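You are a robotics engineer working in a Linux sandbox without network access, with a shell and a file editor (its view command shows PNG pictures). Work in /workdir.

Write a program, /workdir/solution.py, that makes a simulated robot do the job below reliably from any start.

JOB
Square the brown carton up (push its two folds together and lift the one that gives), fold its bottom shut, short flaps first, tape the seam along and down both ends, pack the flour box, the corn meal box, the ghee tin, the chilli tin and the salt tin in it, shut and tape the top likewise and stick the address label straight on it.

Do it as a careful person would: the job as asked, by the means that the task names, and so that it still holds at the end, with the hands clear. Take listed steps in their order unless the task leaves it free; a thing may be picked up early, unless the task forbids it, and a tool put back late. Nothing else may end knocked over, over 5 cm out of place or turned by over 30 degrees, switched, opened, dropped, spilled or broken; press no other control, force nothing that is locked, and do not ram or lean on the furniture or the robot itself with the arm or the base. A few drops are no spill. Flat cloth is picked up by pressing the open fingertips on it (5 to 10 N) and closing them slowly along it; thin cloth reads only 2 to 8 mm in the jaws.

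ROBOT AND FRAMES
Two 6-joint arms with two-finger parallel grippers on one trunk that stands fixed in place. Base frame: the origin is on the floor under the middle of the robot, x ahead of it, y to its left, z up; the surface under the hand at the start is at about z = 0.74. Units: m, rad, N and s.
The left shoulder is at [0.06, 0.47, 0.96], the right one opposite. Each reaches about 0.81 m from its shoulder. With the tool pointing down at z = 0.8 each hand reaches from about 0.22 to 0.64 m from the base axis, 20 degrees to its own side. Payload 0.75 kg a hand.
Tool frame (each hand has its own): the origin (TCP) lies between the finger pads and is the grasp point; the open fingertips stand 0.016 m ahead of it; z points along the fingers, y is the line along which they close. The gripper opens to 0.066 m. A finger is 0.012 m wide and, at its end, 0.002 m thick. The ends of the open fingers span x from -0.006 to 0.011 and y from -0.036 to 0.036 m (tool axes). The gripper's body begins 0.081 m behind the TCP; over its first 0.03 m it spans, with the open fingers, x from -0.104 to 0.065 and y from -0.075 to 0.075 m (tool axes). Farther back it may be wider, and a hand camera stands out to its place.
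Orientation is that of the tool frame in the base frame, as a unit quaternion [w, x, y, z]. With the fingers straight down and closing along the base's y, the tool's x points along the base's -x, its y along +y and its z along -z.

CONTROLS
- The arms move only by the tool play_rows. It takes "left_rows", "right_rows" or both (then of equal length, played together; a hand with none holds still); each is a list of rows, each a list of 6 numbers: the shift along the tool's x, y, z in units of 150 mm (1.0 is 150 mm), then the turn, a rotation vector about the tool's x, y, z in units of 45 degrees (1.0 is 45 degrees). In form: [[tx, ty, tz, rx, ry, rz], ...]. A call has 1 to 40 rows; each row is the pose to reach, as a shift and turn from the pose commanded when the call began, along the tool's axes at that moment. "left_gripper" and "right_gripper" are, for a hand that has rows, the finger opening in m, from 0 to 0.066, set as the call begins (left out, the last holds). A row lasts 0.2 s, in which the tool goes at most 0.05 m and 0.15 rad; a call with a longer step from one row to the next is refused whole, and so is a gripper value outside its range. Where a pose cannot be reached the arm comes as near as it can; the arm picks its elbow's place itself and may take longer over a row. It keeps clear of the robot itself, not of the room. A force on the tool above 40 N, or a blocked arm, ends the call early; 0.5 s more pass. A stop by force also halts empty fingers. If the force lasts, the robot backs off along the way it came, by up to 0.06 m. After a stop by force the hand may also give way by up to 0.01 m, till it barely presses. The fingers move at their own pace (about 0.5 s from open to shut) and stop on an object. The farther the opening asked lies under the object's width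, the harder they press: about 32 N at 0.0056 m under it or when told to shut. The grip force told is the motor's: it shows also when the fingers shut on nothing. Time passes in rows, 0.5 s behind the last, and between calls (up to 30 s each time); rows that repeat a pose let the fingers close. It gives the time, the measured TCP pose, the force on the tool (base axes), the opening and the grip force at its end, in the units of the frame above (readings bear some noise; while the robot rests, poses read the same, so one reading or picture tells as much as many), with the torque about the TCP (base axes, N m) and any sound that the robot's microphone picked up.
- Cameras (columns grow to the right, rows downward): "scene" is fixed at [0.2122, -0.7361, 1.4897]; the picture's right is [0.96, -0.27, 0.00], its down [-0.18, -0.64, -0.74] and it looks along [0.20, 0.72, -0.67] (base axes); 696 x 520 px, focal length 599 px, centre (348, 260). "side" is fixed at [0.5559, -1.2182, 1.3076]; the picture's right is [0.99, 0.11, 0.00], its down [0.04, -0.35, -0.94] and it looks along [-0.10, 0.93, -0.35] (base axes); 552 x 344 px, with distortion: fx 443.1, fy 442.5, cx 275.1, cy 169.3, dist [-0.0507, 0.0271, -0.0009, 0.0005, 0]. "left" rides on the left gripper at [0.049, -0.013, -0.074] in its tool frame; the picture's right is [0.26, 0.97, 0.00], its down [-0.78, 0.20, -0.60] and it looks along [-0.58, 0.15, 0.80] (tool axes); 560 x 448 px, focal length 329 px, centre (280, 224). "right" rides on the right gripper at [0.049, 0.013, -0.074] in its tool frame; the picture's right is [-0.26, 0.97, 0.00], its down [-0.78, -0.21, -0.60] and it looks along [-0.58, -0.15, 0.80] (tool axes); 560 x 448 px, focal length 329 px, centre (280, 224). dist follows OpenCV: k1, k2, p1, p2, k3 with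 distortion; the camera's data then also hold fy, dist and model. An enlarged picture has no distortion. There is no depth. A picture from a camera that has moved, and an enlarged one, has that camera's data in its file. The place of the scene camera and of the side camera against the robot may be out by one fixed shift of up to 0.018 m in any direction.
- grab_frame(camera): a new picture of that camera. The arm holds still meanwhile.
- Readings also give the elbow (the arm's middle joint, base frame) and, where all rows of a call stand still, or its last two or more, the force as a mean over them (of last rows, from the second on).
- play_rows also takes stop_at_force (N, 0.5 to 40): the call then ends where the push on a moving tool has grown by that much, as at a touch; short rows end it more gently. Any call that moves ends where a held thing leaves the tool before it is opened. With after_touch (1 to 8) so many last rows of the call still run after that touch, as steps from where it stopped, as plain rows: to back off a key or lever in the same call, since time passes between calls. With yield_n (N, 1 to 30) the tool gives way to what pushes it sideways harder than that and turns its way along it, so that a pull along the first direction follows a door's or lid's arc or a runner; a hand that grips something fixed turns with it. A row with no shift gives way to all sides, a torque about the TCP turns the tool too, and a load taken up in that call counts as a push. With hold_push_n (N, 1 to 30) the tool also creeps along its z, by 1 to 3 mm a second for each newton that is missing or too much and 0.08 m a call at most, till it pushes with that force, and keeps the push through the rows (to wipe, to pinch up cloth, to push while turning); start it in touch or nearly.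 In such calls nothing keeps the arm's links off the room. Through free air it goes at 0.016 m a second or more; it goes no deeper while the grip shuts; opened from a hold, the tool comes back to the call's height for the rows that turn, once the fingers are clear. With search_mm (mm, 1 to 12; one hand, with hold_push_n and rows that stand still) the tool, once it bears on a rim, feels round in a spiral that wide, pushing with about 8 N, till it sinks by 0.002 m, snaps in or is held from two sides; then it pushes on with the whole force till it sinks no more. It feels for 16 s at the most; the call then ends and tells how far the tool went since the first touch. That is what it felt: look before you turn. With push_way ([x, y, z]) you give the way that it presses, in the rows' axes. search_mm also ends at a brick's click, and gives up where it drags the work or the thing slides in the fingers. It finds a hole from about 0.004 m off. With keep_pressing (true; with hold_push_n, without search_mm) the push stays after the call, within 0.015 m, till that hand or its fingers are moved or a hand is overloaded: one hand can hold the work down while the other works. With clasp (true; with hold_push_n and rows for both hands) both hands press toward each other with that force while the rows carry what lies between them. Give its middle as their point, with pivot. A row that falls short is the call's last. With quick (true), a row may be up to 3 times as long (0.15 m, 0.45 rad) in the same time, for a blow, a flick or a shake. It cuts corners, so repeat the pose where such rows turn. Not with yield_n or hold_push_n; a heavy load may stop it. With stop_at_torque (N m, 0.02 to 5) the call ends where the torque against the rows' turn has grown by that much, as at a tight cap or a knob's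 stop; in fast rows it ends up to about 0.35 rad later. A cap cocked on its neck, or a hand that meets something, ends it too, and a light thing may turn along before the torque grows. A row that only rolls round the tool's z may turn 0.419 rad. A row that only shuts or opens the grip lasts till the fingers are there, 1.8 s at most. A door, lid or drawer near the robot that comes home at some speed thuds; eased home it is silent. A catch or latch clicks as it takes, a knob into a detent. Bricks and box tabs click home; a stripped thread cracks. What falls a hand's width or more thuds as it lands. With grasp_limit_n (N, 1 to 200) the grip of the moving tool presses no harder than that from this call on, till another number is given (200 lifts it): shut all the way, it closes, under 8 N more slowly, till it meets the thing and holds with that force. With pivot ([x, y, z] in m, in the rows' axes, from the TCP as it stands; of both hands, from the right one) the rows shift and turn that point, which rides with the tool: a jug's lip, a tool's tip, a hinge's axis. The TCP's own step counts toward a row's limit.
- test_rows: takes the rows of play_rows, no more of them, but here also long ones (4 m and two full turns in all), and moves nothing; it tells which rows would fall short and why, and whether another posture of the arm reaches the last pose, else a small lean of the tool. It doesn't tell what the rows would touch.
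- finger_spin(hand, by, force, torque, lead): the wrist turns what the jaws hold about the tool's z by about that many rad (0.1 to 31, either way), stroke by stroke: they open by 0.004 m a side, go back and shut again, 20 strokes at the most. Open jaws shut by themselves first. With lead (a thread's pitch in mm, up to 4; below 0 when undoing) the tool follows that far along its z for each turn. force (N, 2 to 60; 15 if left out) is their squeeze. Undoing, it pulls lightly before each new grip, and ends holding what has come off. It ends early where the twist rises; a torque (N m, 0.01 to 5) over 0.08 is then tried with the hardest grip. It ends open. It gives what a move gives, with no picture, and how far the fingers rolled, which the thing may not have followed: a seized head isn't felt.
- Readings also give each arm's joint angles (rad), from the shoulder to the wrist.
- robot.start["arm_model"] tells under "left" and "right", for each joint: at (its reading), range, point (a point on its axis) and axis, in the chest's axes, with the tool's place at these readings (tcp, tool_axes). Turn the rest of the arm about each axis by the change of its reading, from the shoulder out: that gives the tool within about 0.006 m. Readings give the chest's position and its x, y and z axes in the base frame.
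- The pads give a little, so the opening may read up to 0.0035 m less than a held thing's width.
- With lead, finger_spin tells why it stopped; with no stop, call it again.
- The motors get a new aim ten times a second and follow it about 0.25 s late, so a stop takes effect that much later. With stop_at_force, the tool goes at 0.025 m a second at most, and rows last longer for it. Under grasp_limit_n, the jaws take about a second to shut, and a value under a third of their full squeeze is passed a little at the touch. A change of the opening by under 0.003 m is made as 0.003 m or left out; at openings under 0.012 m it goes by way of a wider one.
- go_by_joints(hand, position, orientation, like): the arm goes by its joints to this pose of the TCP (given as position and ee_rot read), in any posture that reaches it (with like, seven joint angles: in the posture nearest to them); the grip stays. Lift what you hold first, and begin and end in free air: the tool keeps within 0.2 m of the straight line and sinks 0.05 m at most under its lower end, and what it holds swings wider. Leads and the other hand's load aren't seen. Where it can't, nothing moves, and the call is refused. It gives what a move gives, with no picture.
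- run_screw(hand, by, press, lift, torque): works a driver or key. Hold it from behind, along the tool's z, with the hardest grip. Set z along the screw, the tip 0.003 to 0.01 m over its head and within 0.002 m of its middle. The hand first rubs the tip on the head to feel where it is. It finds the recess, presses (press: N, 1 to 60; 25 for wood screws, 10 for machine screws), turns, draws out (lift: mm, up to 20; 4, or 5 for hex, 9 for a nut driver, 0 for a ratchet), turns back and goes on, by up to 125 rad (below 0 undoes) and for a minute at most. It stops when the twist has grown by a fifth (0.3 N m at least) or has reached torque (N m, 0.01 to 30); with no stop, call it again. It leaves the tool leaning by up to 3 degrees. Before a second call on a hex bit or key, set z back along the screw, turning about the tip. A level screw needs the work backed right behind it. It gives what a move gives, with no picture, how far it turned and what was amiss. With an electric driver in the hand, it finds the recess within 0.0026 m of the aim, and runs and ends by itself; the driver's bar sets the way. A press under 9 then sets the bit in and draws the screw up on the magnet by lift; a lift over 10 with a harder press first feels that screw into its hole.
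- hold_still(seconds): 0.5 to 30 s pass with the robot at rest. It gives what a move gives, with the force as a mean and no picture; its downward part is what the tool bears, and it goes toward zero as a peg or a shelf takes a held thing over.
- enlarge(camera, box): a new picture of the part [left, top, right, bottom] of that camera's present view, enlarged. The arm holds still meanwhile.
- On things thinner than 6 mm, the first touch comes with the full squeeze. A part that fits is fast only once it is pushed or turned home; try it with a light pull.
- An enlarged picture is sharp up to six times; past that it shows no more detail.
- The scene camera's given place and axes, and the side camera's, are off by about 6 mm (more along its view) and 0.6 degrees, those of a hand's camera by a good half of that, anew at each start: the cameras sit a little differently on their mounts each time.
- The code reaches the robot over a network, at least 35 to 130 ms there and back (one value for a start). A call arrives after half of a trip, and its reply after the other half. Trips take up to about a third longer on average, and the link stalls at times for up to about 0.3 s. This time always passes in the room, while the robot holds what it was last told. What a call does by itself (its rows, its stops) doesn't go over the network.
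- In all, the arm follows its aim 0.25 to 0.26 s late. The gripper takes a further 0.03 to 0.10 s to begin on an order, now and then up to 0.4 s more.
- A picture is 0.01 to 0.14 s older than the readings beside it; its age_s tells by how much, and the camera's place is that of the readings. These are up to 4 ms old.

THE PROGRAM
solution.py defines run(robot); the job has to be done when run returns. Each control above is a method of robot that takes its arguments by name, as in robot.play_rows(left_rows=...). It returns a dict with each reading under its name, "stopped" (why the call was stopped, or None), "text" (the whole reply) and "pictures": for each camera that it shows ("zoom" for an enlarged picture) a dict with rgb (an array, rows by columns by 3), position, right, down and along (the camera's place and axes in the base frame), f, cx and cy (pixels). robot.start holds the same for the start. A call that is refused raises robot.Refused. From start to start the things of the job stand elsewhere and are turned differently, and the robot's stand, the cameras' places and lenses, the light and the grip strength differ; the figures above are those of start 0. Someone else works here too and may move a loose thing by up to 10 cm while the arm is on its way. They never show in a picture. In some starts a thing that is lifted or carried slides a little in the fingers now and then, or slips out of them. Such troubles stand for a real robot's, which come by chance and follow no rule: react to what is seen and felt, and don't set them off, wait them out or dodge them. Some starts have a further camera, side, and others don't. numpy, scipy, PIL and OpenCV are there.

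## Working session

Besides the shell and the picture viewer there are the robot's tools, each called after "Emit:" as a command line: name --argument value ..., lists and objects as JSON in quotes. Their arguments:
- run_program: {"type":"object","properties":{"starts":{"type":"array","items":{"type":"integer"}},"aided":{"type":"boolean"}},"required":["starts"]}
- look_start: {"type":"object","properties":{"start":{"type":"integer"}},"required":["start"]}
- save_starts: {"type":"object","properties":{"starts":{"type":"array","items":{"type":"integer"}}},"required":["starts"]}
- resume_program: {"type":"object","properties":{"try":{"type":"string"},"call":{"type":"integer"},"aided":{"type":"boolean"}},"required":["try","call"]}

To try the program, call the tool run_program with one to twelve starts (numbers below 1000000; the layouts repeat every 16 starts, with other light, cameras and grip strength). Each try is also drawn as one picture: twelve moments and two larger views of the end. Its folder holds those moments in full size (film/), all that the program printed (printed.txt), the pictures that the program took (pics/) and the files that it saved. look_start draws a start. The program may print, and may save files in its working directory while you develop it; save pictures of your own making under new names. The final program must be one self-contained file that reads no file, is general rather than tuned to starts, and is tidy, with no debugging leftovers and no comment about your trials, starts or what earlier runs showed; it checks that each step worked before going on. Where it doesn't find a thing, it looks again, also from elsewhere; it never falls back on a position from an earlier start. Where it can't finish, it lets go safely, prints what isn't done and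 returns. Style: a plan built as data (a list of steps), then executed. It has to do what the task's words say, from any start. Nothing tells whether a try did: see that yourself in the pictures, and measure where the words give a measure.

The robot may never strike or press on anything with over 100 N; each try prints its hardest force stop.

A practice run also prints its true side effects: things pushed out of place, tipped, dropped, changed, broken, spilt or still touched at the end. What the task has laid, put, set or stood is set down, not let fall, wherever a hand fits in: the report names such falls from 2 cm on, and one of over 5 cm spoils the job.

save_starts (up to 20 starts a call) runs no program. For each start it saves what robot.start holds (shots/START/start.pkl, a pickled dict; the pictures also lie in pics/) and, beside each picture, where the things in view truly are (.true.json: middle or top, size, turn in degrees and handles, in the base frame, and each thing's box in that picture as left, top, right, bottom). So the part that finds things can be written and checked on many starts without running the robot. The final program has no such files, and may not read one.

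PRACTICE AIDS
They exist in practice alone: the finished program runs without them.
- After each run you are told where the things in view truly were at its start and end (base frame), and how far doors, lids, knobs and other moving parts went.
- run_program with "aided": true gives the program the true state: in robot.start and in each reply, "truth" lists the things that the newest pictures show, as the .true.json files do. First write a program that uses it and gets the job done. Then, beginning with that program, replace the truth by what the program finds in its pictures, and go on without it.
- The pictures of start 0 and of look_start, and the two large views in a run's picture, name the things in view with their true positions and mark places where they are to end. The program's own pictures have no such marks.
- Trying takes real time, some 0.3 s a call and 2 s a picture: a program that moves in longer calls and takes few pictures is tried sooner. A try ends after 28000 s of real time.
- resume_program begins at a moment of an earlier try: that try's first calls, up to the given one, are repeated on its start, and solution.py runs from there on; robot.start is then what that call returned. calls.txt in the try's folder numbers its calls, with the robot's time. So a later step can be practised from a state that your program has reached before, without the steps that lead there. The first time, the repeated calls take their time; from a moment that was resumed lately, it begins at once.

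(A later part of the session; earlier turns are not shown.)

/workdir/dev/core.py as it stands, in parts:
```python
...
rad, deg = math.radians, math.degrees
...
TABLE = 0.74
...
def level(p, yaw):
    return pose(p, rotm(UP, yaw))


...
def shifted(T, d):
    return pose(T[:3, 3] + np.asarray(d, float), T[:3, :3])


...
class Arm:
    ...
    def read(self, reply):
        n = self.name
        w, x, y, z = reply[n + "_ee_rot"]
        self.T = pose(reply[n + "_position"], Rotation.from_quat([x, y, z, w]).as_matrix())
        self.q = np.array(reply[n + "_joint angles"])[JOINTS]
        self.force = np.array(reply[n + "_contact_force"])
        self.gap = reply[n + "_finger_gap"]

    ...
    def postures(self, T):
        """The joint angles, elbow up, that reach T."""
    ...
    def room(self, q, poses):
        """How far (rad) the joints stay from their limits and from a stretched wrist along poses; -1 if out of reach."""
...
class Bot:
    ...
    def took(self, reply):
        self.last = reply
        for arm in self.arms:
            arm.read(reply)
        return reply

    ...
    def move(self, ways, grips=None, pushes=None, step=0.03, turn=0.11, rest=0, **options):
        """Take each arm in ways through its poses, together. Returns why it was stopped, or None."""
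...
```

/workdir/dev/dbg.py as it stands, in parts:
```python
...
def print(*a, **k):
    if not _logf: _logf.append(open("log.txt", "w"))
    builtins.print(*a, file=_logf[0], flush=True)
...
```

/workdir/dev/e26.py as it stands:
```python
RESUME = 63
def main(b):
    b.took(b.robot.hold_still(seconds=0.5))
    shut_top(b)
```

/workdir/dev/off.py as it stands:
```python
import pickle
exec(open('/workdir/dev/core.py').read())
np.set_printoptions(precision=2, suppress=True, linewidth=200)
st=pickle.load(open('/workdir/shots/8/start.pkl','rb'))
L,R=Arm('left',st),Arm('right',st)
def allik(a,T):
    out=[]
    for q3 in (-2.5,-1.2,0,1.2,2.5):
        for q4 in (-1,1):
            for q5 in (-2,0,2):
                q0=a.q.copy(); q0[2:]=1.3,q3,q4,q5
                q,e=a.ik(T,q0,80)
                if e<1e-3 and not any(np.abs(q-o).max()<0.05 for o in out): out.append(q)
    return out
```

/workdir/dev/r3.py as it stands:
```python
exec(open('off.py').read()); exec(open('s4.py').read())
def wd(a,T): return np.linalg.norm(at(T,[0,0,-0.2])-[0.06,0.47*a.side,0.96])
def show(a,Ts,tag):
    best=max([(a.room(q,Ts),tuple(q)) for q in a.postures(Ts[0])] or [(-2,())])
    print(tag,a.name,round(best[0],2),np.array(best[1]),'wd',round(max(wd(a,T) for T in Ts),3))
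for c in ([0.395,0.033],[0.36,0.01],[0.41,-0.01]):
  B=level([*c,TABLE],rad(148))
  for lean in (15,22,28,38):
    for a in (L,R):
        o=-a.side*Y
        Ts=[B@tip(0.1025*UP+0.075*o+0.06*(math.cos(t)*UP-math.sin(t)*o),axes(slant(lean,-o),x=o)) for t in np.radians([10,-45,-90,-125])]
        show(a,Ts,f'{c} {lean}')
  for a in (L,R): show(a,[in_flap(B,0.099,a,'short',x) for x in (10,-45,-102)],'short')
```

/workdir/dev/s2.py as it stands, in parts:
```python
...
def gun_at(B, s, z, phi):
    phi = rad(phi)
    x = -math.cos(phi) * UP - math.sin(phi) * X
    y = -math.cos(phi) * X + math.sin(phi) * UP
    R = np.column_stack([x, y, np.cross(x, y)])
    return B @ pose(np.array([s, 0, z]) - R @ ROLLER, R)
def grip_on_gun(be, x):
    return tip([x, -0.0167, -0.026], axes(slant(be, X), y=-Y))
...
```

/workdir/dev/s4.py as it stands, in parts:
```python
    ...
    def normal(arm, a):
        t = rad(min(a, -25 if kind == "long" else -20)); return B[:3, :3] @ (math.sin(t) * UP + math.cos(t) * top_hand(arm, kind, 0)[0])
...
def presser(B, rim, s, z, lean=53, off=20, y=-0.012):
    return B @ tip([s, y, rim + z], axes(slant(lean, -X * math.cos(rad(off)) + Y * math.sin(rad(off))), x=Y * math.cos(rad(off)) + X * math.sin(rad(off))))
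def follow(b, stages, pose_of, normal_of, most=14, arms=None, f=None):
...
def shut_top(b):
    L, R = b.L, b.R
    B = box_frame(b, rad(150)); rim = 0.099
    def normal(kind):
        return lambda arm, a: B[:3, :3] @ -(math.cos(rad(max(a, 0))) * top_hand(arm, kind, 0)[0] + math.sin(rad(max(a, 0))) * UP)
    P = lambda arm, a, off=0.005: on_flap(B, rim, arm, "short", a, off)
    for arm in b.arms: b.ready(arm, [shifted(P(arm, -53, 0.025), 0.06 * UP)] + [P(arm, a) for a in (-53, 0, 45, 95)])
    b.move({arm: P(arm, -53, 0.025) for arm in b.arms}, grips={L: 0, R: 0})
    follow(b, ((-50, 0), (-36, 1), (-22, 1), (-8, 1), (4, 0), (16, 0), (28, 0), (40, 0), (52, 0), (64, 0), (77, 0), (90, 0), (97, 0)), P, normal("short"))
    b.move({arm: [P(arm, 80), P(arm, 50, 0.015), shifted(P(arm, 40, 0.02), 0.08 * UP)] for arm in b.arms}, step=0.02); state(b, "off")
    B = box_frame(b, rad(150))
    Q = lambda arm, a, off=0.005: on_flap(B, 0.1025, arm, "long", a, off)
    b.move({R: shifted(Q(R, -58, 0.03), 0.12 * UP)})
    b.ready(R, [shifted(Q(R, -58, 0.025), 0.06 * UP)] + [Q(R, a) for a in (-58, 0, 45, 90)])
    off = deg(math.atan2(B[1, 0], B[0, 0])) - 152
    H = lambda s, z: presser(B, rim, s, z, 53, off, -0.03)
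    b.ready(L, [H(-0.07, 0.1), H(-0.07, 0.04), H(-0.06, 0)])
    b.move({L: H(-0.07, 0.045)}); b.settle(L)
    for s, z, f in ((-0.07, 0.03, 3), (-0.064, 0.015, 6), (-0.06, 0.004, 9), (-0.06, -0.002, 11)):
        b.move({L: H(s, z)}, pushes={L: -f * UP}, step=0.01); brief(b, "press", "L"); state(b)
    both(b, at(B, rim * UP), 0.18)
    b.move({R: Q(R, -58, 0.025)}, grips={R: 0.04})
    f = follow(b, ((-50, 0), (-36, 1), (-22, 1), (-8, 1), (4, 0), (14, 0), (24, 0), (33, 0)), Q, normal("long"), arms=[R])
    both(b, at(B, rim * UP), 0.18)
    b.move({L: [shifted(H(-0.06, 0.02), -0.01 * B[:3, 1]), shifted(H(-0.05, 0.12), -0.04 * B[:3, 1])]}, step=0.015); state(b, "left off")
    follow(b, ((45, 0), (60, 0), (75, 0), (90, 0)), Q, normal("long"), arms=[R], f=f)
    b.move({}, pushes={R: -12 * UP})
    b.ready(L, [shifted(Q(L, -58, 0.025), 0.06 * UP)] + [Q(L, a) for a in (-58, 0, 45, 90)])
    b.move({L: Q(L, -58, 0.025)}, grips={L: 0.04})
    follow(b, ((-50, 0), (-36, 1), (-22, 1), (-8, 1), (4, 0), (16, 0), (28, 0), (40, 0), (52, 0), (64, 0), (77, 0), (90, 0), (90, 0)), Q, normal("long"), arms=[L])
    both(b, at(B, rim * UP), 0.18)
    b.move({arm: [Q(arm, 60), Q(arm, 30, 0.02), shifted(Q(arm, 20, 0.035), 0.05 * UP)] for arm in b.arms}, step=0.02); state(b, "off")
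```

Emit:
resume_program --try "063_start8" --call 284 --aided true

```text
start 8: the program ran to its end; ended at 604 s after 49 calls; force stops 0; side effects: kit carton left top is still touched; kit carton front top is still touched; picture: runs/064_start8/film.png
truly, at the start (base frame, m): brown carton middle [0.438, 0.176, 0.742], turned -90.0 degrees; flour box middle [0.456, 0.448, 0.761], turned -35.0 degrees; brown carton inside top [0.394, 0.176, 0.818], turned -90.0 degrees; corn meal box middle [0.575, 0.519, 0.761], turned 24.0 degrees; ghee tin middle [0.298, 0.356, 0.761], turned -72.0 degrees; chilli tin middle [0.446, 0.635, 0.758], turned -171.0 degrees; salt tin middle [0.28, 0.47, 0.758], turned 159.0 degrees; address label middle [0.438, -0.37, 0.815], turned -64.0 degrees; brown carton back bottom flap middle [0.35, 0.026, 0.751], turned to 0.0 degrees (shut 90.0, open 0.0); brown carton right bottom flap middle [0.354, -0.004, 0.744], turned to -0.0 degrees (shut 90.0, open 0.0); brown carton front bottom flap middle [0.349, 0.176, 0.742], turned to 0.0 degrees (shut 90.0, open 0.0); brown carton back wall middle [0.439, 0.026, 0.751], turned to 178.0 degrees (shut 90.0, open 0.0); brown carton left bottom flap middle [0.353, 0.206, 0.748], turned to 0.0 degrees (shut 90.0, open 0.0); brown carton right wall middle [0.439, -0.004, 0.744], turned to 2.0 degrees (shut 90.0, open 0.0); brown carton left wall middle [0.438, 0.206, 0.748], turned to 2.0 degrees (shut 90.0, open 0.0); brown carton back top flap middle [0.527, 0.026, 0.751], turned to 0.0 degrees (shut 90.0, open 0.0)
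truly, at the end (base frame, m): brown carton middle [0.381, 0.018, 0.842], turned 139.0 degrees; flour box middle [0.398, 0.116, 0.779], turned -41.0 degrees; corn meal box middle [0.376, 0.127, 0.813], turned 139.0 degrees; ghee tin middle [0.412, 0.035, 0.818], turned -140.0 degrees; chilli tin middle [0.447, 0.622, 0.758], turned -164.0 degrees; address label middle [0.438, -0.37, 0.815], turned -64.0 degrees; brown carton left top flap middle [0.445, 0.061, 0.951], turned to 42.7 degrees (shut 90.0, open 0.0); brown carton left wall middle [0.495, 0.02, 0.906], turned to 89.3 degrees (shut 90.0, open 0.0); brown carton front bottom flap middle [0.428, 0.029, 0.802], turned to 90.1 degrees (shut 90.0, open 0.0); brown carton front top flap middle [0.337, 0.047, 0.914], turned to -6.5 degrees (shut 90.0, open 0.0); brown carton back wall middle [0.479, 0.136, 0.845], turned to 90.7 degrees (shut 90.0, open 0.0); brown carton back top flap middle [0.468, 0.187, 0.903], turned to -58.3 degrees (shut 90.0, open 0.0); brown carton back bottom flap middle [0.478, 0.089, 0.803], turned to 90.1 degrees (shut 90.0, open 0.0); brown carton right bottom flap middle [0.41, 0.097, 0.765], turned to 89.8 degrees (shut 90.0, open 0.0); brown carton right wall middle [0.365, 0.135, 0.781], turned to 89.3 degrees (shut 90.0, open 0.0); brown carton right top flap middle [0.348, 0.147, 0.857], turned to 45.9 degrees (shut 90.0, open 0.0)
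truly, parts that move: brown carton back bottom flap turns from 90 (shut) to 0 (open) degrees: 0 at the start, 0 to 90.3 on the way, 90.1 at the end; brown carton right bottom flap turns from 90 (shut) to 0 (open) degrees: -0 at the start, -0 to 90 on the way, 89.8 at the end; brown carton front bottom flap turns from 90 (shut) to 0 (open) degrees: 0 at the start, 0 to 90.3 on the way, 90.1 at the end; brown carton back wall turns from 90 (shut) to 0 (open) degrees: 178 at the start, 90.7 to 178 on the way, 90.7 at the end; brown carton left bottom flap turns from 90 (shut) to 0 (open) degrees: 0 at the start, 0 to 90 on the way, 89.8 at the end; brown carton right wall turns from 90 (shut) to 0 (open) degrees: 2 at the start, 2 to 89.3 on the way, 89.3 at the end; brown carton left wall turns from 90 (shut) to 0 (open) degrees: 2 at the start, 2 to 89.3 on the way, 89.3 at the end; brown carton back top flap turns from 90 (shut) to 0 (open) degrees: 0 at the start, -113.6 to 0 on the way, -58.3 at the end
EXC                                  ^^^^^^^^^^^^^^^^^^^^^^^^^^^
           ~~~~~~~~~~~~^^
Refused: it found no way there; nothing moved
```

```bash
cd /workdir/dev; ./lg 140; ls /workdir/runs/064*/pics/*zoom.png
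```

```text
resumed at 551.2 551.1
-50 ['1.3 [2, -1, -1]', '0.6 [-3, 5, 1]']
     Bt=-58 C[341, -19, 792] y138 t90 Lt=-50 Rt=-52
-36 ['1.6 [-1, 1, -3]', '2.3 [-3, 6, 0]']
     Bt=-58 C[341, -20, 792] y138 t90 Ft=-52 Lt=-35 Rt=-36
-22 ['0.8 [-2, 2, -3]', '2.1 [7, -8, -5]']
     Bt=-58 C[344, -21, 792] y139 t90 Ft=-52 Lt=-7 Rt=-21
-8 ['0.4 [-2, 0, -2]', '1.5 [10, -9, 0]']
     Bt=-58 C[344, -21, 792] y139 t90 Ft=-52 Lt=9 Rt=-8
4 ['0.5 [-2, -3, 1]', '1.3 [2, -1, 3]']
     Bt=-58 C[344, -21, 792] y139 t90 Ft=-52 Lt=14 Rt=3
16 ['1.1 [0, -1, 0]', '1.4 [-1, 2, 2]']
     Bt=-58 C[344, -21, 792] y139 t90 Ft=-52 Lt=21 Rt=15
28 ['2.0 [0, -1, 1]', '1.7 [-2, 3, 1]']
     Bt=-58 C[344, -21, 792] y139 t90 Ft=-52 Lt=32 Rt=27
40 ['1.5 [-1, 0, 0]', '1.9 [-1, 1, 1]']
     Bt=-58 C[344, -21, 792] y139 t90 Ft=-52 Lt=44 Rt=40
52 ['4.0 [-1, -1, -2]', '1.8 [0, 0, 1]']
     Bt=-58 C[344, -21, 792] y139 t90 Ft=-52 Lt=56 Rt=50
64 ['3.8 [-1, -1, 0]', '1.2 [1, -1, 1]']
     Bt=-58 C[344, -21, 792] y139 t90 Ft=-52 Lt=68 Rt=63
77 ['5.2 [-1, -1, -2]', '1.1 [1, -1, 0]']
     Bt=-58 C[344, -21, 792] y139 t90 Ft=-52 Lt=78 Rt=75
90 ['5.3 [-2, 0, 0]', '1.6 [2, -2, -1]']
     Bt=-58 C[344, -21, 792] y139 t90 Ft=-52 Lt=88 Rt=90
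97 ['6.4 [-1, 0, -2]', '1.6 [2, -2, 0]']
     Bt=-58 C[344, -21, 792] y139 t90 Ft=-52 Lt=96 Rt=95
    off Bt=-58 C[344, -21, 792] y139 t90 Ft=-52 Lt=44 Rt=44
press L tip=[463,17,861] lag=[2,-2,8] F=[1,-1,6] g=0.0 
     Bt=-58 C[327, -6, 792] y139 t90 Ft=-52 Lt=66 Rt=72
press L tip=[460,22,846] lag=[1,-3,8] F=[5,-6,8] g=0.0 
     Bt=-58 C[320, 1, 792] y139 t90 Ft=-52 Lt=77 Rt=84
press L tip=[460,22,844] lag=[-2,0,-1] F=[7,-6,15] g=0.0 
     Bt=-58 C[320, 1, 792] y139 t90 Ft=-52 Lt=80 Rt=88
press L tip=[460,22,844] lag=[-3,0,-7] F=[-1,2,25] g=0.0 
     Bt=-58 C[320, 1, 792] y139 t90 Ft=-52 Lt=80 Rt=88
-50 ['1.9 [-1, 4, 0]']
     Bt=-58 C[320, 1, 792] y139 t90 Ft=-51 Lt=80 Rt=89
-36 ['3.2 [-2, 2, -2]']
     Bt=-58 C[320, 1, 792] y139 t90 Ft=-35 Lt=80 Rt=89
-22 ['2.9 [-4, 1, -2]']
     Bt=-58 C[320, 1, 792] y139 t90 Ft=-19 Lt=80 Rt=89
-8 ['3.0 [-3, 2, -1]']
     Bt=-58 C[320, 1, 792] y139 t90 Ft=-6 Lt=80 Rt=89
4 ['4.4 [-1, 3, 2]']
     Bt=-58 C[320, 1, 792] y139 t90 Ft=5 Lt=81 Rt=89
14 ['7.6 [3, 1, 3]']
     Bt=-58 C[320, 4, 792] y138 t90 Ft=11 Lt=81 Rt=89
24 ['11.5 [3, 2, 3]']
     Bt=-58 C[324, 6, 792] y139 t90 Ft=15 Lt=81 Rt=89
33 ['12.1 [4, 4, 8]']
     Bt=-58 C[331, 11, 792] y140 t90 Ft=16 Lt=82 Rt=89
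    left off Bt=-58 C[369, 13, 841] y139 t90 Ft=-2 Lt=44 Rt=46
45 ['1.2 [-5, 5, 10]']
     Bt=-58 C[372, 15, 842] y140 t90 Ft=-3 Lt=44 Rt=46
60 ['0.0 [1, 3, 4]']
     Bt=-58 C[377, 17, 842] y140 t90 Ft=-3 Lt=43 Rt=46
75 ['0.0 [2, 3, 4]']
     Bt=-58 C[380, 19, 842] y140 t90 Ft=-3 Lt=43 Rt=46
90 ['0.6 [-3, 4, -1]']
     Bt=-58 C[382, 21, 841] y141 t90 Ft=-6 Lt=43 Rt=46
Traceback (most recent call last):
  File "solution.py", line 399, in run
    main(b)
    ~~~~^^^
  File "solution.py", line 771, in main
    shut_top(b)
    ~~~~~~~~^^^
  File "solution.py", line 763, in shut_top
    b.ready(L, [shifted(Q(L, -58, 0.025), 0.06 * UP)] + [Q(L, a) for a in (-58, 0, 45, 90)])
    ~~~~~~~^^^^^^^^^^^^^^^^^^^^^^^^^^^^^^^^^^^^^^^^^^^^^^^^^^^^^^^^^^^^^^^^^^^^^^^^^^^^^^^^^
  File "solution.py", line 255, in ready
    self.swing(arm, via, arm.q_park)
    ~~~~~~~~~~^^^^^^^^^^^^^^^^^^^^^^
  File "solution.py", line 387, in g
    r = fn(*a, **k)
  File "solution.py", line 241, in swing
    self.took(self.robot.go_by_joints(hand=arm.name, position=T[:3, 3].tolist(), orientation=[w, x, y, z],
              ~~~~~~~~~~~~~~~~~~~~~~~^^^^^^^^^^^^^^^^^^^^^^^^^^^^^^^^^^^^^^^^^^^^^^^^^^^^^^^^^^^^^^^^^^^^^
Refused: it found no way there; nothing moved

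/workdir/runs/064_start8/pics/368_zoom.png
/workdir/runs/064_start8/pics/370_zoom.png
/workdir/runs/064_start8/pics/380_zoom.png
/workdir/runs/064_start8/pics/381_zoom.png
```

```bash
cd /workdir/dev; python3 mont.py l -c 2 -s 0.9 368 370 380 381
```

```text
/workdir/runs/064_start8 4 (936, 1252, 3)
```

View /tmp/m.png

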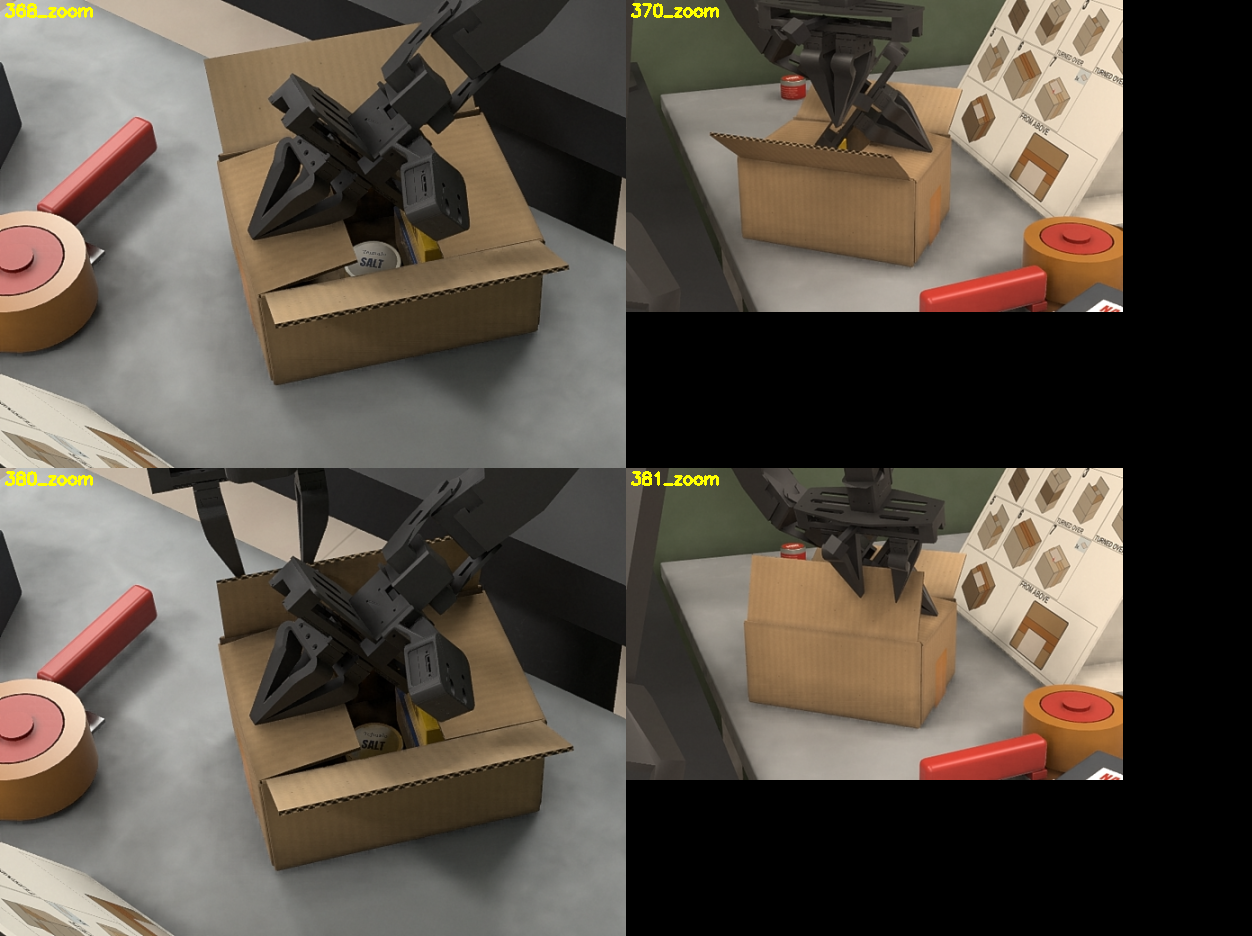

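```bash
cd /workdir/dev; python3 - <<'E'
s=open('s4.py').read()
s=s.replace("""    follow(b, ((-50, 0), (-36, 1), (-22, 1), (-8, 1), (4, 0), (16, 0), (28, 0), (40, 0), (52, 0), (64, 0), (77, 0), (90, 0), (97, 0)), P, normal("short"))
    b.move({arm: [P(arm, 80),""","""    f = follow(b, ((-50, 0), (-36, 1), (-22, 1), (-8, 1), (4, 0), (16, 0), (28, 0), (40, 0), (52, 0), (64, 0), (77, 0), (90, 0), (97, 0)), P, normal("short"))
    follow(b, ((110, 0), (125, 0)), P, normal("short"), arms=[R], f=f)
    b.took(b.robot.hold_still(seconds=10))
    b.move({arm: [P(arm, 80),""")
s=s.replace("presser(B, rim, s, z, 53, off, -0.03)","presser(B, rim, s, z, 46, off, -0.03)")
s=s.replace("[H(-0.07, 0.1), H(-0.07, 0.04), H(-0.06, 0)]","[H(-0.046, 0.1), H(-0.046, 0.04), H(-0.046, -0.02)]").replace("H(-0.07, 0.045)","H(-0.046, 0.052)")
s=s.replace("((-0.07, 0.03, 3), (-0.064, 0.015, 6), (-0.06, 0.004, 9), (-0.06, -0.002, 11))","((-0.046, 0.025, 2), (-0.046, 0.01, 5), (-0.048, -0.005, 7), (-0.05, -0.018, 9))")
s=s.replace("shifted(H(-0.06, 0.02), -0.01 * B[:3, 1]), shifted(H(-0.05, 0.12)","shifted(H(-0.05, 0.02), -0.005 * B[:3, 1]), shifted(H(-0.05, 0.12)")
open('s4.py','w').write(s)
E
./mk.sh core.py dbg.py s1.py s2.py s3.py s4.py e26.py
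```

```text
(no output)
```

Emit:
resume_program --try "063_start8" --call 284 --aided true

```text
start 8: the program ran to its end; ended at 637 s after 68 calls; force stops 0; side effects: none; picture: runs/065_start8/film.png
truly, at the start (base frame, m): brown carton middle [0.438, 0.176, 0.742], turned -90.0 degrees; flour box middle [0.456, 0.448, 0.761], turned -35.0 degrees; brown carton inside top [0.394, 0.176, 0.818], turned -90.0 degrees; corn meal box middle [0.575, 0.519, 0.761], turned 24.0 degrees; ghee tin middle [0.298, 0.356, 0.761], turned -72.0 degrees; chilli tin middle [0.446, 0.635, 0.758], turned -171.0 degrees; salt tin middle [0.28, 0.47, 0.758], turned 159.0 degrees; address label middle [0.438, -0.37, 0.815], turned -64.0 degrees; brown carton back bottom flap middle [0.35, 0.026, 0.751], turned to 0.0 degrees (shut 90.0, open 0.0); brown carton right bottom flap middle [0.354, -0.004, 0.744], turned to -0.0 degrees (shut 90.0, open 0.0); brown carton front bottom flap middle [0.349, 0.176, 0.742], turned to 0.0 degrees (shut 90.0, open 0.0); brown carton back wall middle [0.439, 0.026, 0.751], turned to 178.0 degrees (shut 90.0, open 0.0); brown carton left bottom flap middle [0.353, 0.206, 0.748], turned to 0.0 degrees (shut 90.0, open 0.0); brown carton right wall middle [0.439, -0.004, 0.744], turned to 2.0 degrees (shut 90.0, open 0.0); brown carton left wall middle [0.438, 0.206, 0.748], turned to 2.0 degrees (shut 90.0, open 0.0); brown carton back top flap middle [0.527, 0.026, 0.751], turned to 0.0 degrees (shut 90.0, open 0.0)
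truly, at the end (base frame, m): brown carton middle [0.401, 0.007, 0.792], turned 149.0 degrees; flour box middle [0.401, 0.107, 0.768], turned -30.0 degrees; brown carton inside top [0.441, 0.073, 0.748], turned 149.0 degrees; corn meal box middle [0.395, 0.103, 0.81], turned 149.0 degrees; chilli tin middle [0.447, 0.622, 0.758], turned -164.0 degrees; salt tin middle [0.448, 0.074, 0.761], turned 124.0 degrees; address label middle [0.438, -0.37, 0.815], turned -64.0 degrees; brown carton front top flap middle [0.401, 0.007, 0.881], turned to -0.5 degrees (shut 90.0, open 0.0); brown carton right top flap middle [0.374, 0.114, 0.862], turned to 53.4 degrees (shut 90.0, open 0.0); brown carton back top flap middle [0.493, 0.169, 0.863], turned to -58.5 degrees (shut 90.0, open 0.0); brown carton left top flap middle [0.498, 0.037, 0.85], turned to 72.8 degrees (shut 90.0, open 0.0); brown carton back wall middle [0.476, 0.141, 0.792], turned to 92.2 degrees (shut 90.0, open 0.0); brown carton right wall middle [0.347, 0.129, 0.792], turned to 87.8 degrees (shut 90.0, open 0.0); brown carton back bottom flap middle [0.456, 0.109, 0.742], turned to 90.0 degrees (shut 90.0, open 0.0); brown carton right bottom flap middle [0.381, 0.111, 0.745], turned to 89.7 degrees (shut 90.0, open 0.0); brown carton left wall middle [0.53, 0.019, 0.792], turned to 87.8 degrees (shut 90.0, open 0.0)
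truly, parts that move: brown carton back bottom flap turns from 90 (shut) to 0 (open) degrees: 0 at the start, 0 to 90.2 on the way, 90 at the end; brown carton right bottom flap turns from 90 (shut) to 0 (open) degrees: -0 at the start, -0 to 89.9 on the way, 89.7 at the end; brown carton front bottom flap turns from 90 (shut) to 0 (open) degrees: 0 at the start, 0 to 90.2 on the way, 90 at the end; brown carton back wall turns from 90 (shut) to 0 (open) degrees: 178 at the start, 92.2 to 178 on the way, 92.2 at the end; brown carton left bottom flap turns from 90 (shut) to 0 (open) degrees: 0 at the start, 0 to 89.9 on the way, 89.7 at the end; brown carton right wall turns from 90 (shut) to 0 (open) degrees: 2 at the start, 2 to 87.8 on the way, 87.8 at the end; brown carton left wall turns from 90 (shut) to 0 (open) degrees: 2 at the start, 2 to 87.8 on the way, 87.8 at the end; brown carton back top flap turns from 90 (shut) to 0 (open) degrees: 0 at the start, -68.9 to 0 on the way, -58.5 at the end
```

```bash
cd /workdir/dev; ./lg 140 | sed -n '/^97/,$p' | head -70; ls /workdir/runs/065*/pics/*zoom.png
```

```text
97 ['7.2 [-1, 0, -2]', '1.3 [2, -2, 1]']
     Bt=-58 C[342, -21, 792] y138 t90 Ft=-52 Lt=96 Rt=95
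110 ['1.3 [2, -2, 1]']
     Bt=-58 C[342, -21, 792] y138 t90 Lt=107 Rt=95
125 ['1.6 [2, -2, 1]']
     C[342, -21, 792] y138 t90 Lt=119 Rt=95
    off Bt=-58 C[342, -21, 792] y138 t90 Ft=-52 Lt=73 Rt=53
press L tip=[446,31,861] lag=[0,-1,3] F=[0,-3,5] g=0.0 
     Bt=-58 C[342, -21, 792] y138 t90 Ft=-52 Lt=73 Rt=60
press L tip=[446,32,844] lag=[0,-2,5] F=[1,-4,7] g=0.0 
     Bt=-58 C[342, -21, 792] y138 t90 Ft=-52 Lt=89 Rt=77
press L tip=[445,32,829] lag=[2,-3,5] F=[-6,6,13] g=0.0 
     Bt=-58 C[342, -21, 792] y138 t90 Ft=-52 Lt=103 Rt=95
press L tip=[450,25,831] lag=[-1,2,-10] F=[-12,15,28] g=0.0 
     Bt=-58 C[346, -25, 792] y138 t90 Ft=-52 Lt=102 Rt=96
-50 ['2.1 [0, 4, -1]']
     Bt=-58 C[347, -26, 792] y138 t90 Ft=-49 Lt=101 Rt=96
-36 ['2.3 [-3, 1, -3]']
     Bt=-58 C[347, -26, 792] y138 t90 Ft=-32 Lt=101 Rt=96
-22 ['2.0 [-3, 1, -2]']
     Bt=-58 C[347, -26, 792] y138 t90 Ft=-18 Lt=101 Rt=96
-8 ['1.0 [-4, 0, -1]']
     Bt=-58 C[347, -26, 792] y138 t90 Ft=-3 Lt=101 Rt=96
4 ['1.2 [-2, 2, 2]']
     Bt=-58 C[347, -26, 792] y138 t90 Ft=8 Lt=101 Rt=96
14 ['2.1 [0, 1, 2]']
     Bt=-58 C[347, -26, 792] y138 t90 Ft=16 Lt=101 Rt=96
24 ['6.8 [5, 1, 1]']
     Bt=-58 C[354, -26, 792] y139 t90 Ft=18 Lt=101 Rt=96
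33 ['7.8 [4, 2, 5]']
     Bt=-58 C[364, -20, 792] y141 t90 Ft=18 Lt=100 Rt=96
    left off Bt=-58 C[371, -8, 792] y142 t90 Ft=11 Lt=87 Rt=66
45 ['1.5 [-5, 5, 6]']
     Bt=-58 C[386, -7, 792] y146 t90 Ft=11 Lt=87 Rt=64
60 ['0.0 [-3, 4, 4]']
     Bt=-58 C[397, -1, 792] y149 t90 Ft=9 Lt=86 Rt=60
75 ['0.0 [-2, 4, 2]']
     Bt=-58 C[400, 4, 792] y149 t90 Ft=8 Lt=86 Rt=56
90 ['0.0 [-1, 3, 3]']
     Bt=-58 C[401, 7, 792] y149 t90 Ft=2 Lt=75 Rt=53
-50 ['0.0 [2, 0, 4]']
     Bt=-58 C[401, 7, 792] y149 t90 Ft=-0 Lt=73 Rt=53
-36 ['0.0 [4, 6, 1]']
     Bt=-58 C[401, 7, 792] y149 t90 Ft=-0 Lt=73 Rt=53
-22 ['0.0 [5, 5, 0]']
     Bt=-58 C[401, 7, 792] y149 t90 Ft=-0 Lt=73 Rt=53
-8 ['0.2 [3, 5, 0]']
     Bt=-58 C[401, 7, 792] y149 t90 Ft=-0 Lt=73 Rt=53
4 ['0.2 [-1, 1, -2]']
     Bt=-58 C[401, 7, 792] y149 t90 Ft=-0 Lt=73 Rt=53
16 ['0.0 [2, 0, 0]']
     Bt=-58 C[401, 7, 792] y149 t90 Ft=-0 Lt=73 Rt=53
28 ['0.0 [0, 0, 1]']
     Bt=-58 C[401, 7, 792] y149 t90 Ft=-0 Lt=73 Rt=53
40 ['0.0 [0, 0, 0]']
     Bt=-58 C[401, 7, 792] y149 t90 Ft=-0 Lt=73 Rt=53
52 ['0.0 [0, -1, 1]']
     Bt=-58 C[401, 7, 792] y149 t90 Ft=-0 Lt=73 Rt=53
64 ['0.5 [0, 0, -1]']
     Bt=-58 C[401, 7, 792] y149 t90 Ft=-0 Lt=73 Rt=61
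77 ['1.6 [-2, -1, -2]']
     Bt=-58 C[401, 7, 792] y149 t90 Ft=-0 Lt=73 Rt=75
90 ['2.4 [-3, 0, -1]']
     Bt=-58 C[401, 7, 792] y149 t90 Ft=-0 Lt=73 Rt=92
90 ['2.0 [-3, 0, 1]']
     Bt=-58 C[401, 7, 792] y149 t90 Ft=-0 Lt=73 Rt=95
    off Bt=-58 C[401, 7, 792] y149 t90 Ft=-0 Lt=73 Rt=53
/workdir/runs/065_start8/pics/372_zoom.png
/workdir/runs/065_start8/pics/374_zoom.png
/workdir/runs/065_start8/pics/384_zoom.png
/workdir/runs/065_start8/pics/385_zoom.png
/workdir/runs/065_start8/pics/408_zoom.png
/workdir/runs/065_start8/pics/409_zoom.png
```

```bash
cd /workdir/dev; python3 mont.py l -c 2 -s 0.9 384 385
```

```text
/workdir/runs/065_start8 2 (468, 1252, 3)
```

View /tmp/m.png

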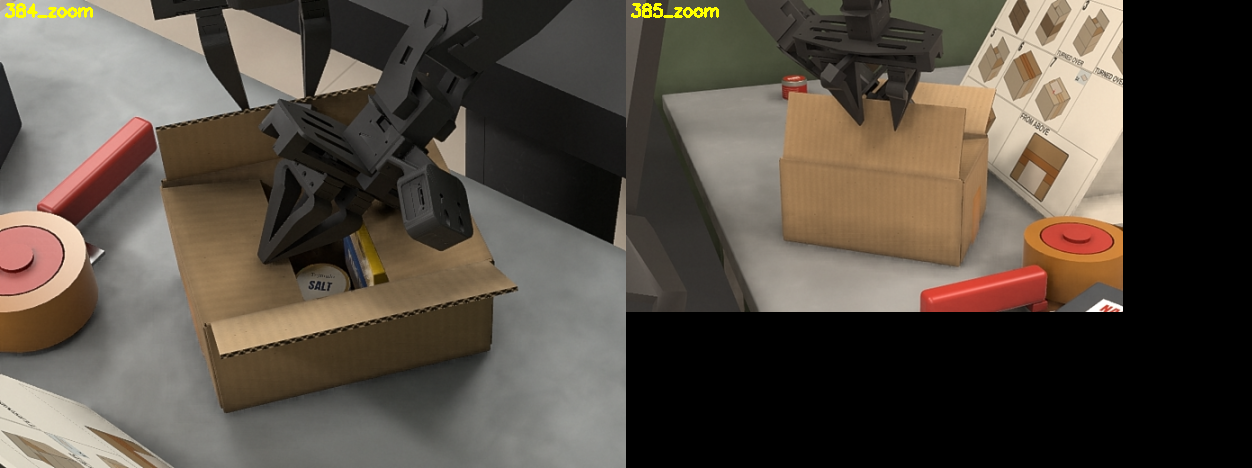

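```bash
cd /workdir/dev; python3 - <<'E'
s=open('s4.py').read()
s=s.replace("presser(B, rim, s, z, 46, off, -0.03)","presser(B, rim, s, z, 46, off, -0.055)").replace("- 152\n","- 146\n")
s=s.replace("(-0.048, -0.005, 7), (-0.05, -0.018, 9))","(-0.048, -0.004, 7), (-0.05, -0.010, 9))")
s=s.replace("(14, 0), (24, 0), (33, 0)), Q","(14, 0), (24, 0), (33, 0), (42, 0)), Q").replace("((45, 0), (60, 0), (75, 0), (90, 0)), Q","((52, 0), (63, 0), (75, 0), (90, 0)), Q")
open('s4.py','w').write(s)
E
./mk.sh core.py dbg.py s1.py s2.py s3.py s4.py e26.py
```

```text
(no output)
```

Emit:
resume_program --try "063_start8" --call 284 --aided true

```text
start 8: the program ran to its end; ended at 638 s after 69 calls; force stops 0; side effects: kit chilli was dropped, not set down; chilli tin was let fall 7 cm into its place; picture: runs/066_start8/film.png
truly, at the start (base frame, m): brown carton middle [0.438, 0.176, 0.742], turned -90.0 degrees; flour box middle [0.456, 0.448, 0.761], turned -35.0 degrees; brown carton inside top [0.394, 0.176, 0.818], turned -90.0 degrees; corn meal box middle [0.575, 0.519, 0.761], turned 24.0 degrees; ghee tin middle [0.298, 0.356, 0.761], turned -72.0 degrees; chilli tin middle [0.446, 0.635, 0.758], turned -171.0 degrees; salt tin middle [0.28, 0.47, 0.758], turned 159.0 degrees; address label middle [0.438, -0.37, 0.815], turned -64.0 degrees; brown carton back bottom flap middle [0.35, 0.026, 0.751], turned to 0.0 degrees (shut 90.0, open 0.0); brown carton right bottom flap middle [0.354, -0.004, 0.744], turned to -0.0 degrees (shut 90.0, open 0.0); brown carton front bottom flap middle [0.349, 0.176, 0.742], turned to 0.0 degrees (shut 90.0, open 0.0); brown carton back wall middle [0.439, 0.026, 0.751], turned to 178.0 degrees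 (shut 90.0, open 0.0); brown carton left bottom flap middle [0.353, 0.206, 0.748], turned to 0.0 degrees (shut 90.0, open 0.0); brown carton right wall middle [0.439, -0.004, 0.744], turned to 2.0 degrees (shut 90.0, open 0.0); brown carton left wall middle [0.438, 0.206, 0.748], turned to 2.0 degrees (shut 90.0, open 0.0); brown carton back top flap middle [0.527, 0.026, 0.751], turned to 0.0 degrees (shut 90.0, open 0.0)
truly, at the end (base frame, m): brown carton middle [0.346, -0.024, 0.792], turned 138.0 degrees; flour box middle [0.365, 0.074, 0.768], turned -42.0 degrees; corn meal box middle [0.359, 0.071, 0.81], turned 137.0 degrees; chilli tin middle [0.447, 0.622, 0.758], turned -164.0 degrees; salt tin middle [0.405, 0.033, 0.762], turned 113.0 degrees; address label middle [0.438, -0.37, 0.815], turned -64.0 degrees; brown carton back top flap middle [0.43, 0.076, 0.874], turned to 36.6 degrees (shut 90.0, open 0.0); brown carton front top flap middle [0.365, -0.003, 0.869], turned to 48.0 degrees (shut 90.0, open 0.0); brown carton right top flap middle [0.346, 0.082, 0.84], turned to 88.2 degrees (shut 90.0, open 0.0); brown carton left top flap middle [0.445, -0.013, 0.84], turned to 88.5 degrees (shut 90.0, open 0.0); brown carton back wall middle [0.445, 0.093, 0.792], turned to 92.2 degrees (shut 90.0, open 0.0); brown carton right wall middle [0.317, 0.106, 0.792], turned to 87.8 degrees (shut 90.0, open 0.0); brown carton left wall middle [0.475, -0.038, 0.792], turned to 87.8 degrees (shut 90.0, open 0.0); brown carton back bottom flap middle [0.419, 0.065, 0.742], turned to 90.0 degrees (shut 90.0, open 0.0); brown carton front bottom flap middle [0.372, 0.004, 0.742], turned to 90.0 degrees (shut 90.0, open 0.0); brown carton right bottom flap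 middle [0.346, 0.082, 0.745], turned to 89.7 degrees (shut 90.0, open 0.0)
truly, parts that move: brown carton back bottom flap turns from 90 (shut) to 0 (open) degrees: 0 at the start, 0 to 90.2 on the way, 90 at the end; brown carton right bottom flap turns from 90 (shut) to 0 (open) degrees: -0 at the start, -0 to 89.9 on the way, 89.7 at the end; brown carton front bottom flap turns from 90 (shut) to 0 (open) degrees: 0 at the start, 0 to 90.2 on the way, 90 at the end; brown carton back wall turns from 90 (shut) to 0 (open) degrees: 178 at the start, 92.2 to 178 on the way, 92.2 at the end; brown carton left bottom flap turns from 90 (shut) to 0 (open) degrees: 0 at the start, 0 to 89.9 on the way, 89.7 at the end; brown carton right wall turns from 90 (shut) to 0 (open) degrees: 2 at the start, 2 to 87.8 on the way, 87.8 at the end; brown carton left wall turns from 90 (shut) to 0 (open) degrees: 2 at the start, 2 to 87.8 on the way, 87.8 at the end; brown carton back top flap turns from 90 (shut) to 0 (open) degrees: 0 at the start, -58.4 to 90.3 on the way, 36.6 at the end
```

```bash
cd /workdir/dev; ./lg 140 | sed -n '/^125/,$p' | paste - - | cut -c1-170 | head -70; ls /workdir/runs/066*/pics/*zoom.png; tail -1 /workdir/runs/066*/calls.txt
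```

```text
125 ['1.8 [2, -3, 1]']	     C[342, -20, 792] y138 t90 Lt=119 Rt=95
    off Bt=-58 C[342, -20, 792] y138 t90 Ft=-52 Lt=73 Rt=53	press L tip=[461,50,860] lag=[1,-1,4] F=[-2,2,4] g=0.0 
     Bt=-58 C[342, -20, 792] y138 t90 Ft=-52 Lt=73 Rt=59	press L tip=[462,51,845] lag=[0,-1,4] F=[1,-2,5] g=0.0 
     Bt=-58 C[342, -20, 792] y138 t90 Ft=-52 Lt=88 Rt=75	press L tip=[462,52,829] lag=[2,-4,6] F=[-7,8,14] g=0.0 
     Bt=-58 C[342, -20, 792] y138 t90 Ft=-52 Lt=104 Rt=95	press L tip=[466,46,830] lag=[-1,0,-1] F=[-11,12,20] g=0.0 
     Bt=-58 C[345, -24, 792] y138 t90 Ft=-52 Lt=103 Rt=95	-50 ['1.9 [0, 3, -1]']
     Bt=-58 C[346, -24, 792] y138 t90 Ft=-50 Lt=103 Rt=95	-36 ['2.2 [-3, 1, -3]']
     Bt=-58 C[346, -24, 792] y138 t90 Ft=-32 Lt=103 Rt=95	-22 ['1.8 [-3, 1, -2]']
     Bt=-58 C[346, -24, 792] y138 t90 Ft=-18 Lt=103 Rt=95	-8 ['0.0 [-5, -1, -1]']
     Bt=-58 C[346, -24, 792] y138 t90 Ft=-2 Lt=103 Rt=95	4 ['0.9 [-1, 2, 3]']
     Bt=-58 C[346, -24, 792] y138 t90 Ft=7 Lt=103 Rt=95	14 ['0.9 [-1, 1, 2]']
     Bt=-58 C[346, -24, 792] y138 t90 Ft=16 Lt=103 Rt=95	24 ['0.9 [0, 1, 1]']
     Bt=-58 C[346, -24, 792] y138 t90 Ft=26 Lt=103 Rt=95	33 ['1.5 [-1, 0, -1]']
     Bt=-58 C[346, -24, 792] y138 t90 Ft=33 Lt=103 Rt=95	42 ['2.5 [-1, 0, -2]']
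     Bt=-58 C[346, -24, 792] y138 t90 Ft=41 Lt=103 Rt=95	    left off Bt=-58 C[346, -24, 792] y138 t90 Ft=42 Lt=88 Rt=84
52 ['3.9 [-1, 0, -2]']	     Bt=-58 C[346, -24, 792] y138 t90 Ft=50 Lt=89 Rt=85
63 ['4.1 [-2, 0, -1]']	     Bt=-58 C[346, -24, 792] y138 t90 Ft=61 Lt=89 Rt=87
75 ['5.2 [-2, -1, -2]']	     Bt=-58 C[346, -24, 792] y138 t90 Ft=73 Lt=89 Rt=88
90 ['5.6 [-2, 0, -1]']	     Bt=-58 C[346, -24, 792] y138 t90 Ft=90 Lt=90 Rt=90
-50 ['0.3 [-1, -2, 0]']	     Bt=-57 C[346, -24, 792] y138 t90 Ft=90 Lt=90 Rt=90
-36 ['1.6 [-1, -3, -2]']	     Bt=-42 C[346, -24, 792] y138 t90 Ft=90 Lt=90 Rt=90
-22 ['3.1 [-2, -2, -5]']	     Bt=-27 C[346, -24, 792] y138 t90 Ft=90 Lt=90 Rt=90
-8 ['2.2 [8, 10, -9]']	     Bt=-1 C[346, -24, 792] y138 t90 Ft=90 Lt=90 Rt=90
4 ['1.7 [2, 4, -10]']	     Bt=5 C[346, -24, 792] y138 t90 Ft=90 Lt=90 Rt=90
16 ['1.4 [1, 0, 1]']	     Bt=16 C[346, -24, 792] y138 t90 Ft=90 Lt=90 Rt=90
28 ['1.6 [-1, -1, 1]']	     Bt=27 C[346, -24, 792] y138 t90 Ft=90 Lt=90 Rt=90
40 ['2.1 [-2, -1, -1]']	     Bt=40 C[346, -24, 792] y138 t90 Ft=90 Lt=90 Rt=90
52 ['2.5 [-1, 0, -1]']	     Bt=54 C[346, -24, 792] y138 t90 Ft=90 Lt=90 Rt=90
64 ['3.3 [-1, 1, -2]']	     Bt=66 C[346, -24, 792] y138 t90 Ft=90 Lt=90 Rt=90
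77 ['4.5 [0, 1, -2]']	     Bt=82 C[346, -24, 792] y138 t90 Ft=90 Lt=90 Rt=90
90 ['9.1 [0, 2, -8]']	     Bt=90 C[346, -24, 792] y138 t90 Ft=90 Lt=90 Rt=90
90 ['13.5 [0, 2, -8]']	     Bt=90 C[346, -24, 792] y138 t90 Ft=90 Lt=90 Rt=90
    off Bt=37 C[346, -24, 792] y138 t90 Ft=48 Lt=88 Rt=88	
/workdir/runs/066_start8/pics/372_zoom.png
/workdir/runs/066_start8/pics/374_zoom.png
/workdir/runs/066_start8/pics/385_zoom.png
/workdir/runs/066_start8/pics/386_zoom.png
/workdir/runs/066_start8/pics/409_zoom.png
/workdir/runs/066_start8/pics/410_zoom.png
353 638.0 s play_rows
```

```bash
cd /workdir/dev; cat > r5.py <<'E'
exec(open('r3.py').read().split('for c in')[0]); exec(open('s2.py').read())
H=grip_on_gun(47,-0.038)
path=[(-0.145,0.03,10),(-0.135,-0.06,2),(-0.125,-0.06,2),(-0.125,0,5),(-0.118,0.022,12),(-0.04,0.016,12),(0.03,0.016,20),(0.10,0.016,32),(0.128,0.01,48),(0.126,-0.004,58),(0.12,-0.065,58),(0.14,-0.06,40),(0.145,0.04,22)]
for top in (0.179,0.105):
  for c in ([0.35,0.02],[0.37,0.01],[0.39,0.0],[0.41,-0.01],[0.39,0.04],[0.39,-0.03]):
    out=f'{top} {c}'
    for az in (135,140,145,150,155,160):
        B=level([*c,TABLE],rad(az)); Ts=[gun_at(B,s,top+z,p)@H for s,z,p in path]
        best=max([(R.room(q,Ts),tuple(q)) for q in R.postures(Ts[0])] or [(-2,())])
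        w=[wd(R,T) for T in Ts]
        out+=f' | {az}: {best[0]:.2f} {max(w[:4]):.3f} {max(w[7:]):.3f}'
    print(out)
E
python3 r5.py
```

```text
0.179 [0.35, 0.02] | 135: -1.00 0.541 0.706 | 140: -1.00 0.549 0.676 | 145: -1.00 0.558 0.646 | 150: -1.00 0.568 0.614 | 155: 0.39 0.579 0.582 | 160: 0.53 0.591 0.562
0.179 [0.37, 0.01] | 135: -1.00 0.546 0.694 | 140: -1.00 0.555 0.664 | 145: -1.00 0.564 0.633 | 150: 0.24 0.575 0.602 | 155: 0.45 0.586 0.574 | 160: 0.49 0.598 0.555
0.179 [0.39, 0.0] | 135: -1.00 0.552 0.683 | 140: -1.00 0.561 0.653 | 145: -1.00 0.571 0.621 | 150: 0.36 0.582 0.589 | 155: 0.51 0.593 0.567 | 160: 0.22 0.605 0.549
0.179 [0.41, -0.01] | 135: -1.00 0.559 0.673 | 140: -1.00 0.568 0.642 | 145: -1.00 0.579 0.610 | 150: 0.41 0.590 0.581 | 155: 0.40 0.602 0.562 | 160: -2.00 0.614 0.543
0.179 [0.39, 0.04] | 135: -1.00 0.575 0.722 | 140: -1.00 0.584 0.691 | 145: -1.00 0.593 0.660 | 150: -1.00 0.604 0.628 | 155: -2.00 0.615 0.600 | 160: -2.00 0.627 0.581
0.179 [0.39, -0.03] | 135: -1.00 0.536 0.654 | 140: -1.00 0.546 0.624 | 145: 0.33 0.556 0.593 | 150: 0.49 0.567 0.562 | 155: 0.61 0.578 0.543 | 160: 0.61 0.590 0.525
0.105 [0.35, 0.02] | 135: -1.00 0.499 0.693 | 140: -1.00 0.508 0.662 | 145: -1.00 0.519 0.631 | 150: 0.12 0.529 0.599 | 155: 0.30 0.541 0.566 | 160: 0.42 0.553 0.532
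0.105 [0.37, 0.01] | 135: -1.00 0.505 0.681 | 140: -1.00 0.515 0.650 | 145: -1.00 0.525 0.619 | 150: 0.20 0.536 0.586 | 155: 0.35 0.548 0.553 | 160: 0.47 0.561 0.519
0.105 [0.39, 0.0] | 135: -1.00 0.512 0.670 | 140: -1.00 0.522 0.638 | 145: -1.00 0.532 0.606 | 150: 0.27 0.544 0.573 | 155: 0.40 0.556 0.540 | 160: 0.51 0.569 0.508
0.105 [0.41, -0.01] | 135: -1.00 0.519 0.659 | 140: -1.00 0.529 0.627 | 145: 0.15 0.541 0.595 | 150: 0.32 0.552 0.561 | 155: 0.44 0.565 0.527 | 160: 0.50 0.578 0.503
0.105 [0.39, 0.04] | 135: -1.00 0.536 0.709 | 140: -1.00 0.546 0.678 | 145: -1.00 0.556 0.646 | 150: -1.00 0.567 0.613 | 155: 0.24 0.579 0.579 | 160: 0.38 0.592 0.544
0.105 [0.39, -0.03] | 135: -1.00 0.495 0.640 | 140: -1.00 0.505 0.609 | 145: 0.25 0.516 0.577 | 150: 0.38 0.528 0.544 | 155: 0.49 0.540 0.510 | 160: 0.59 0.553 0.483
```

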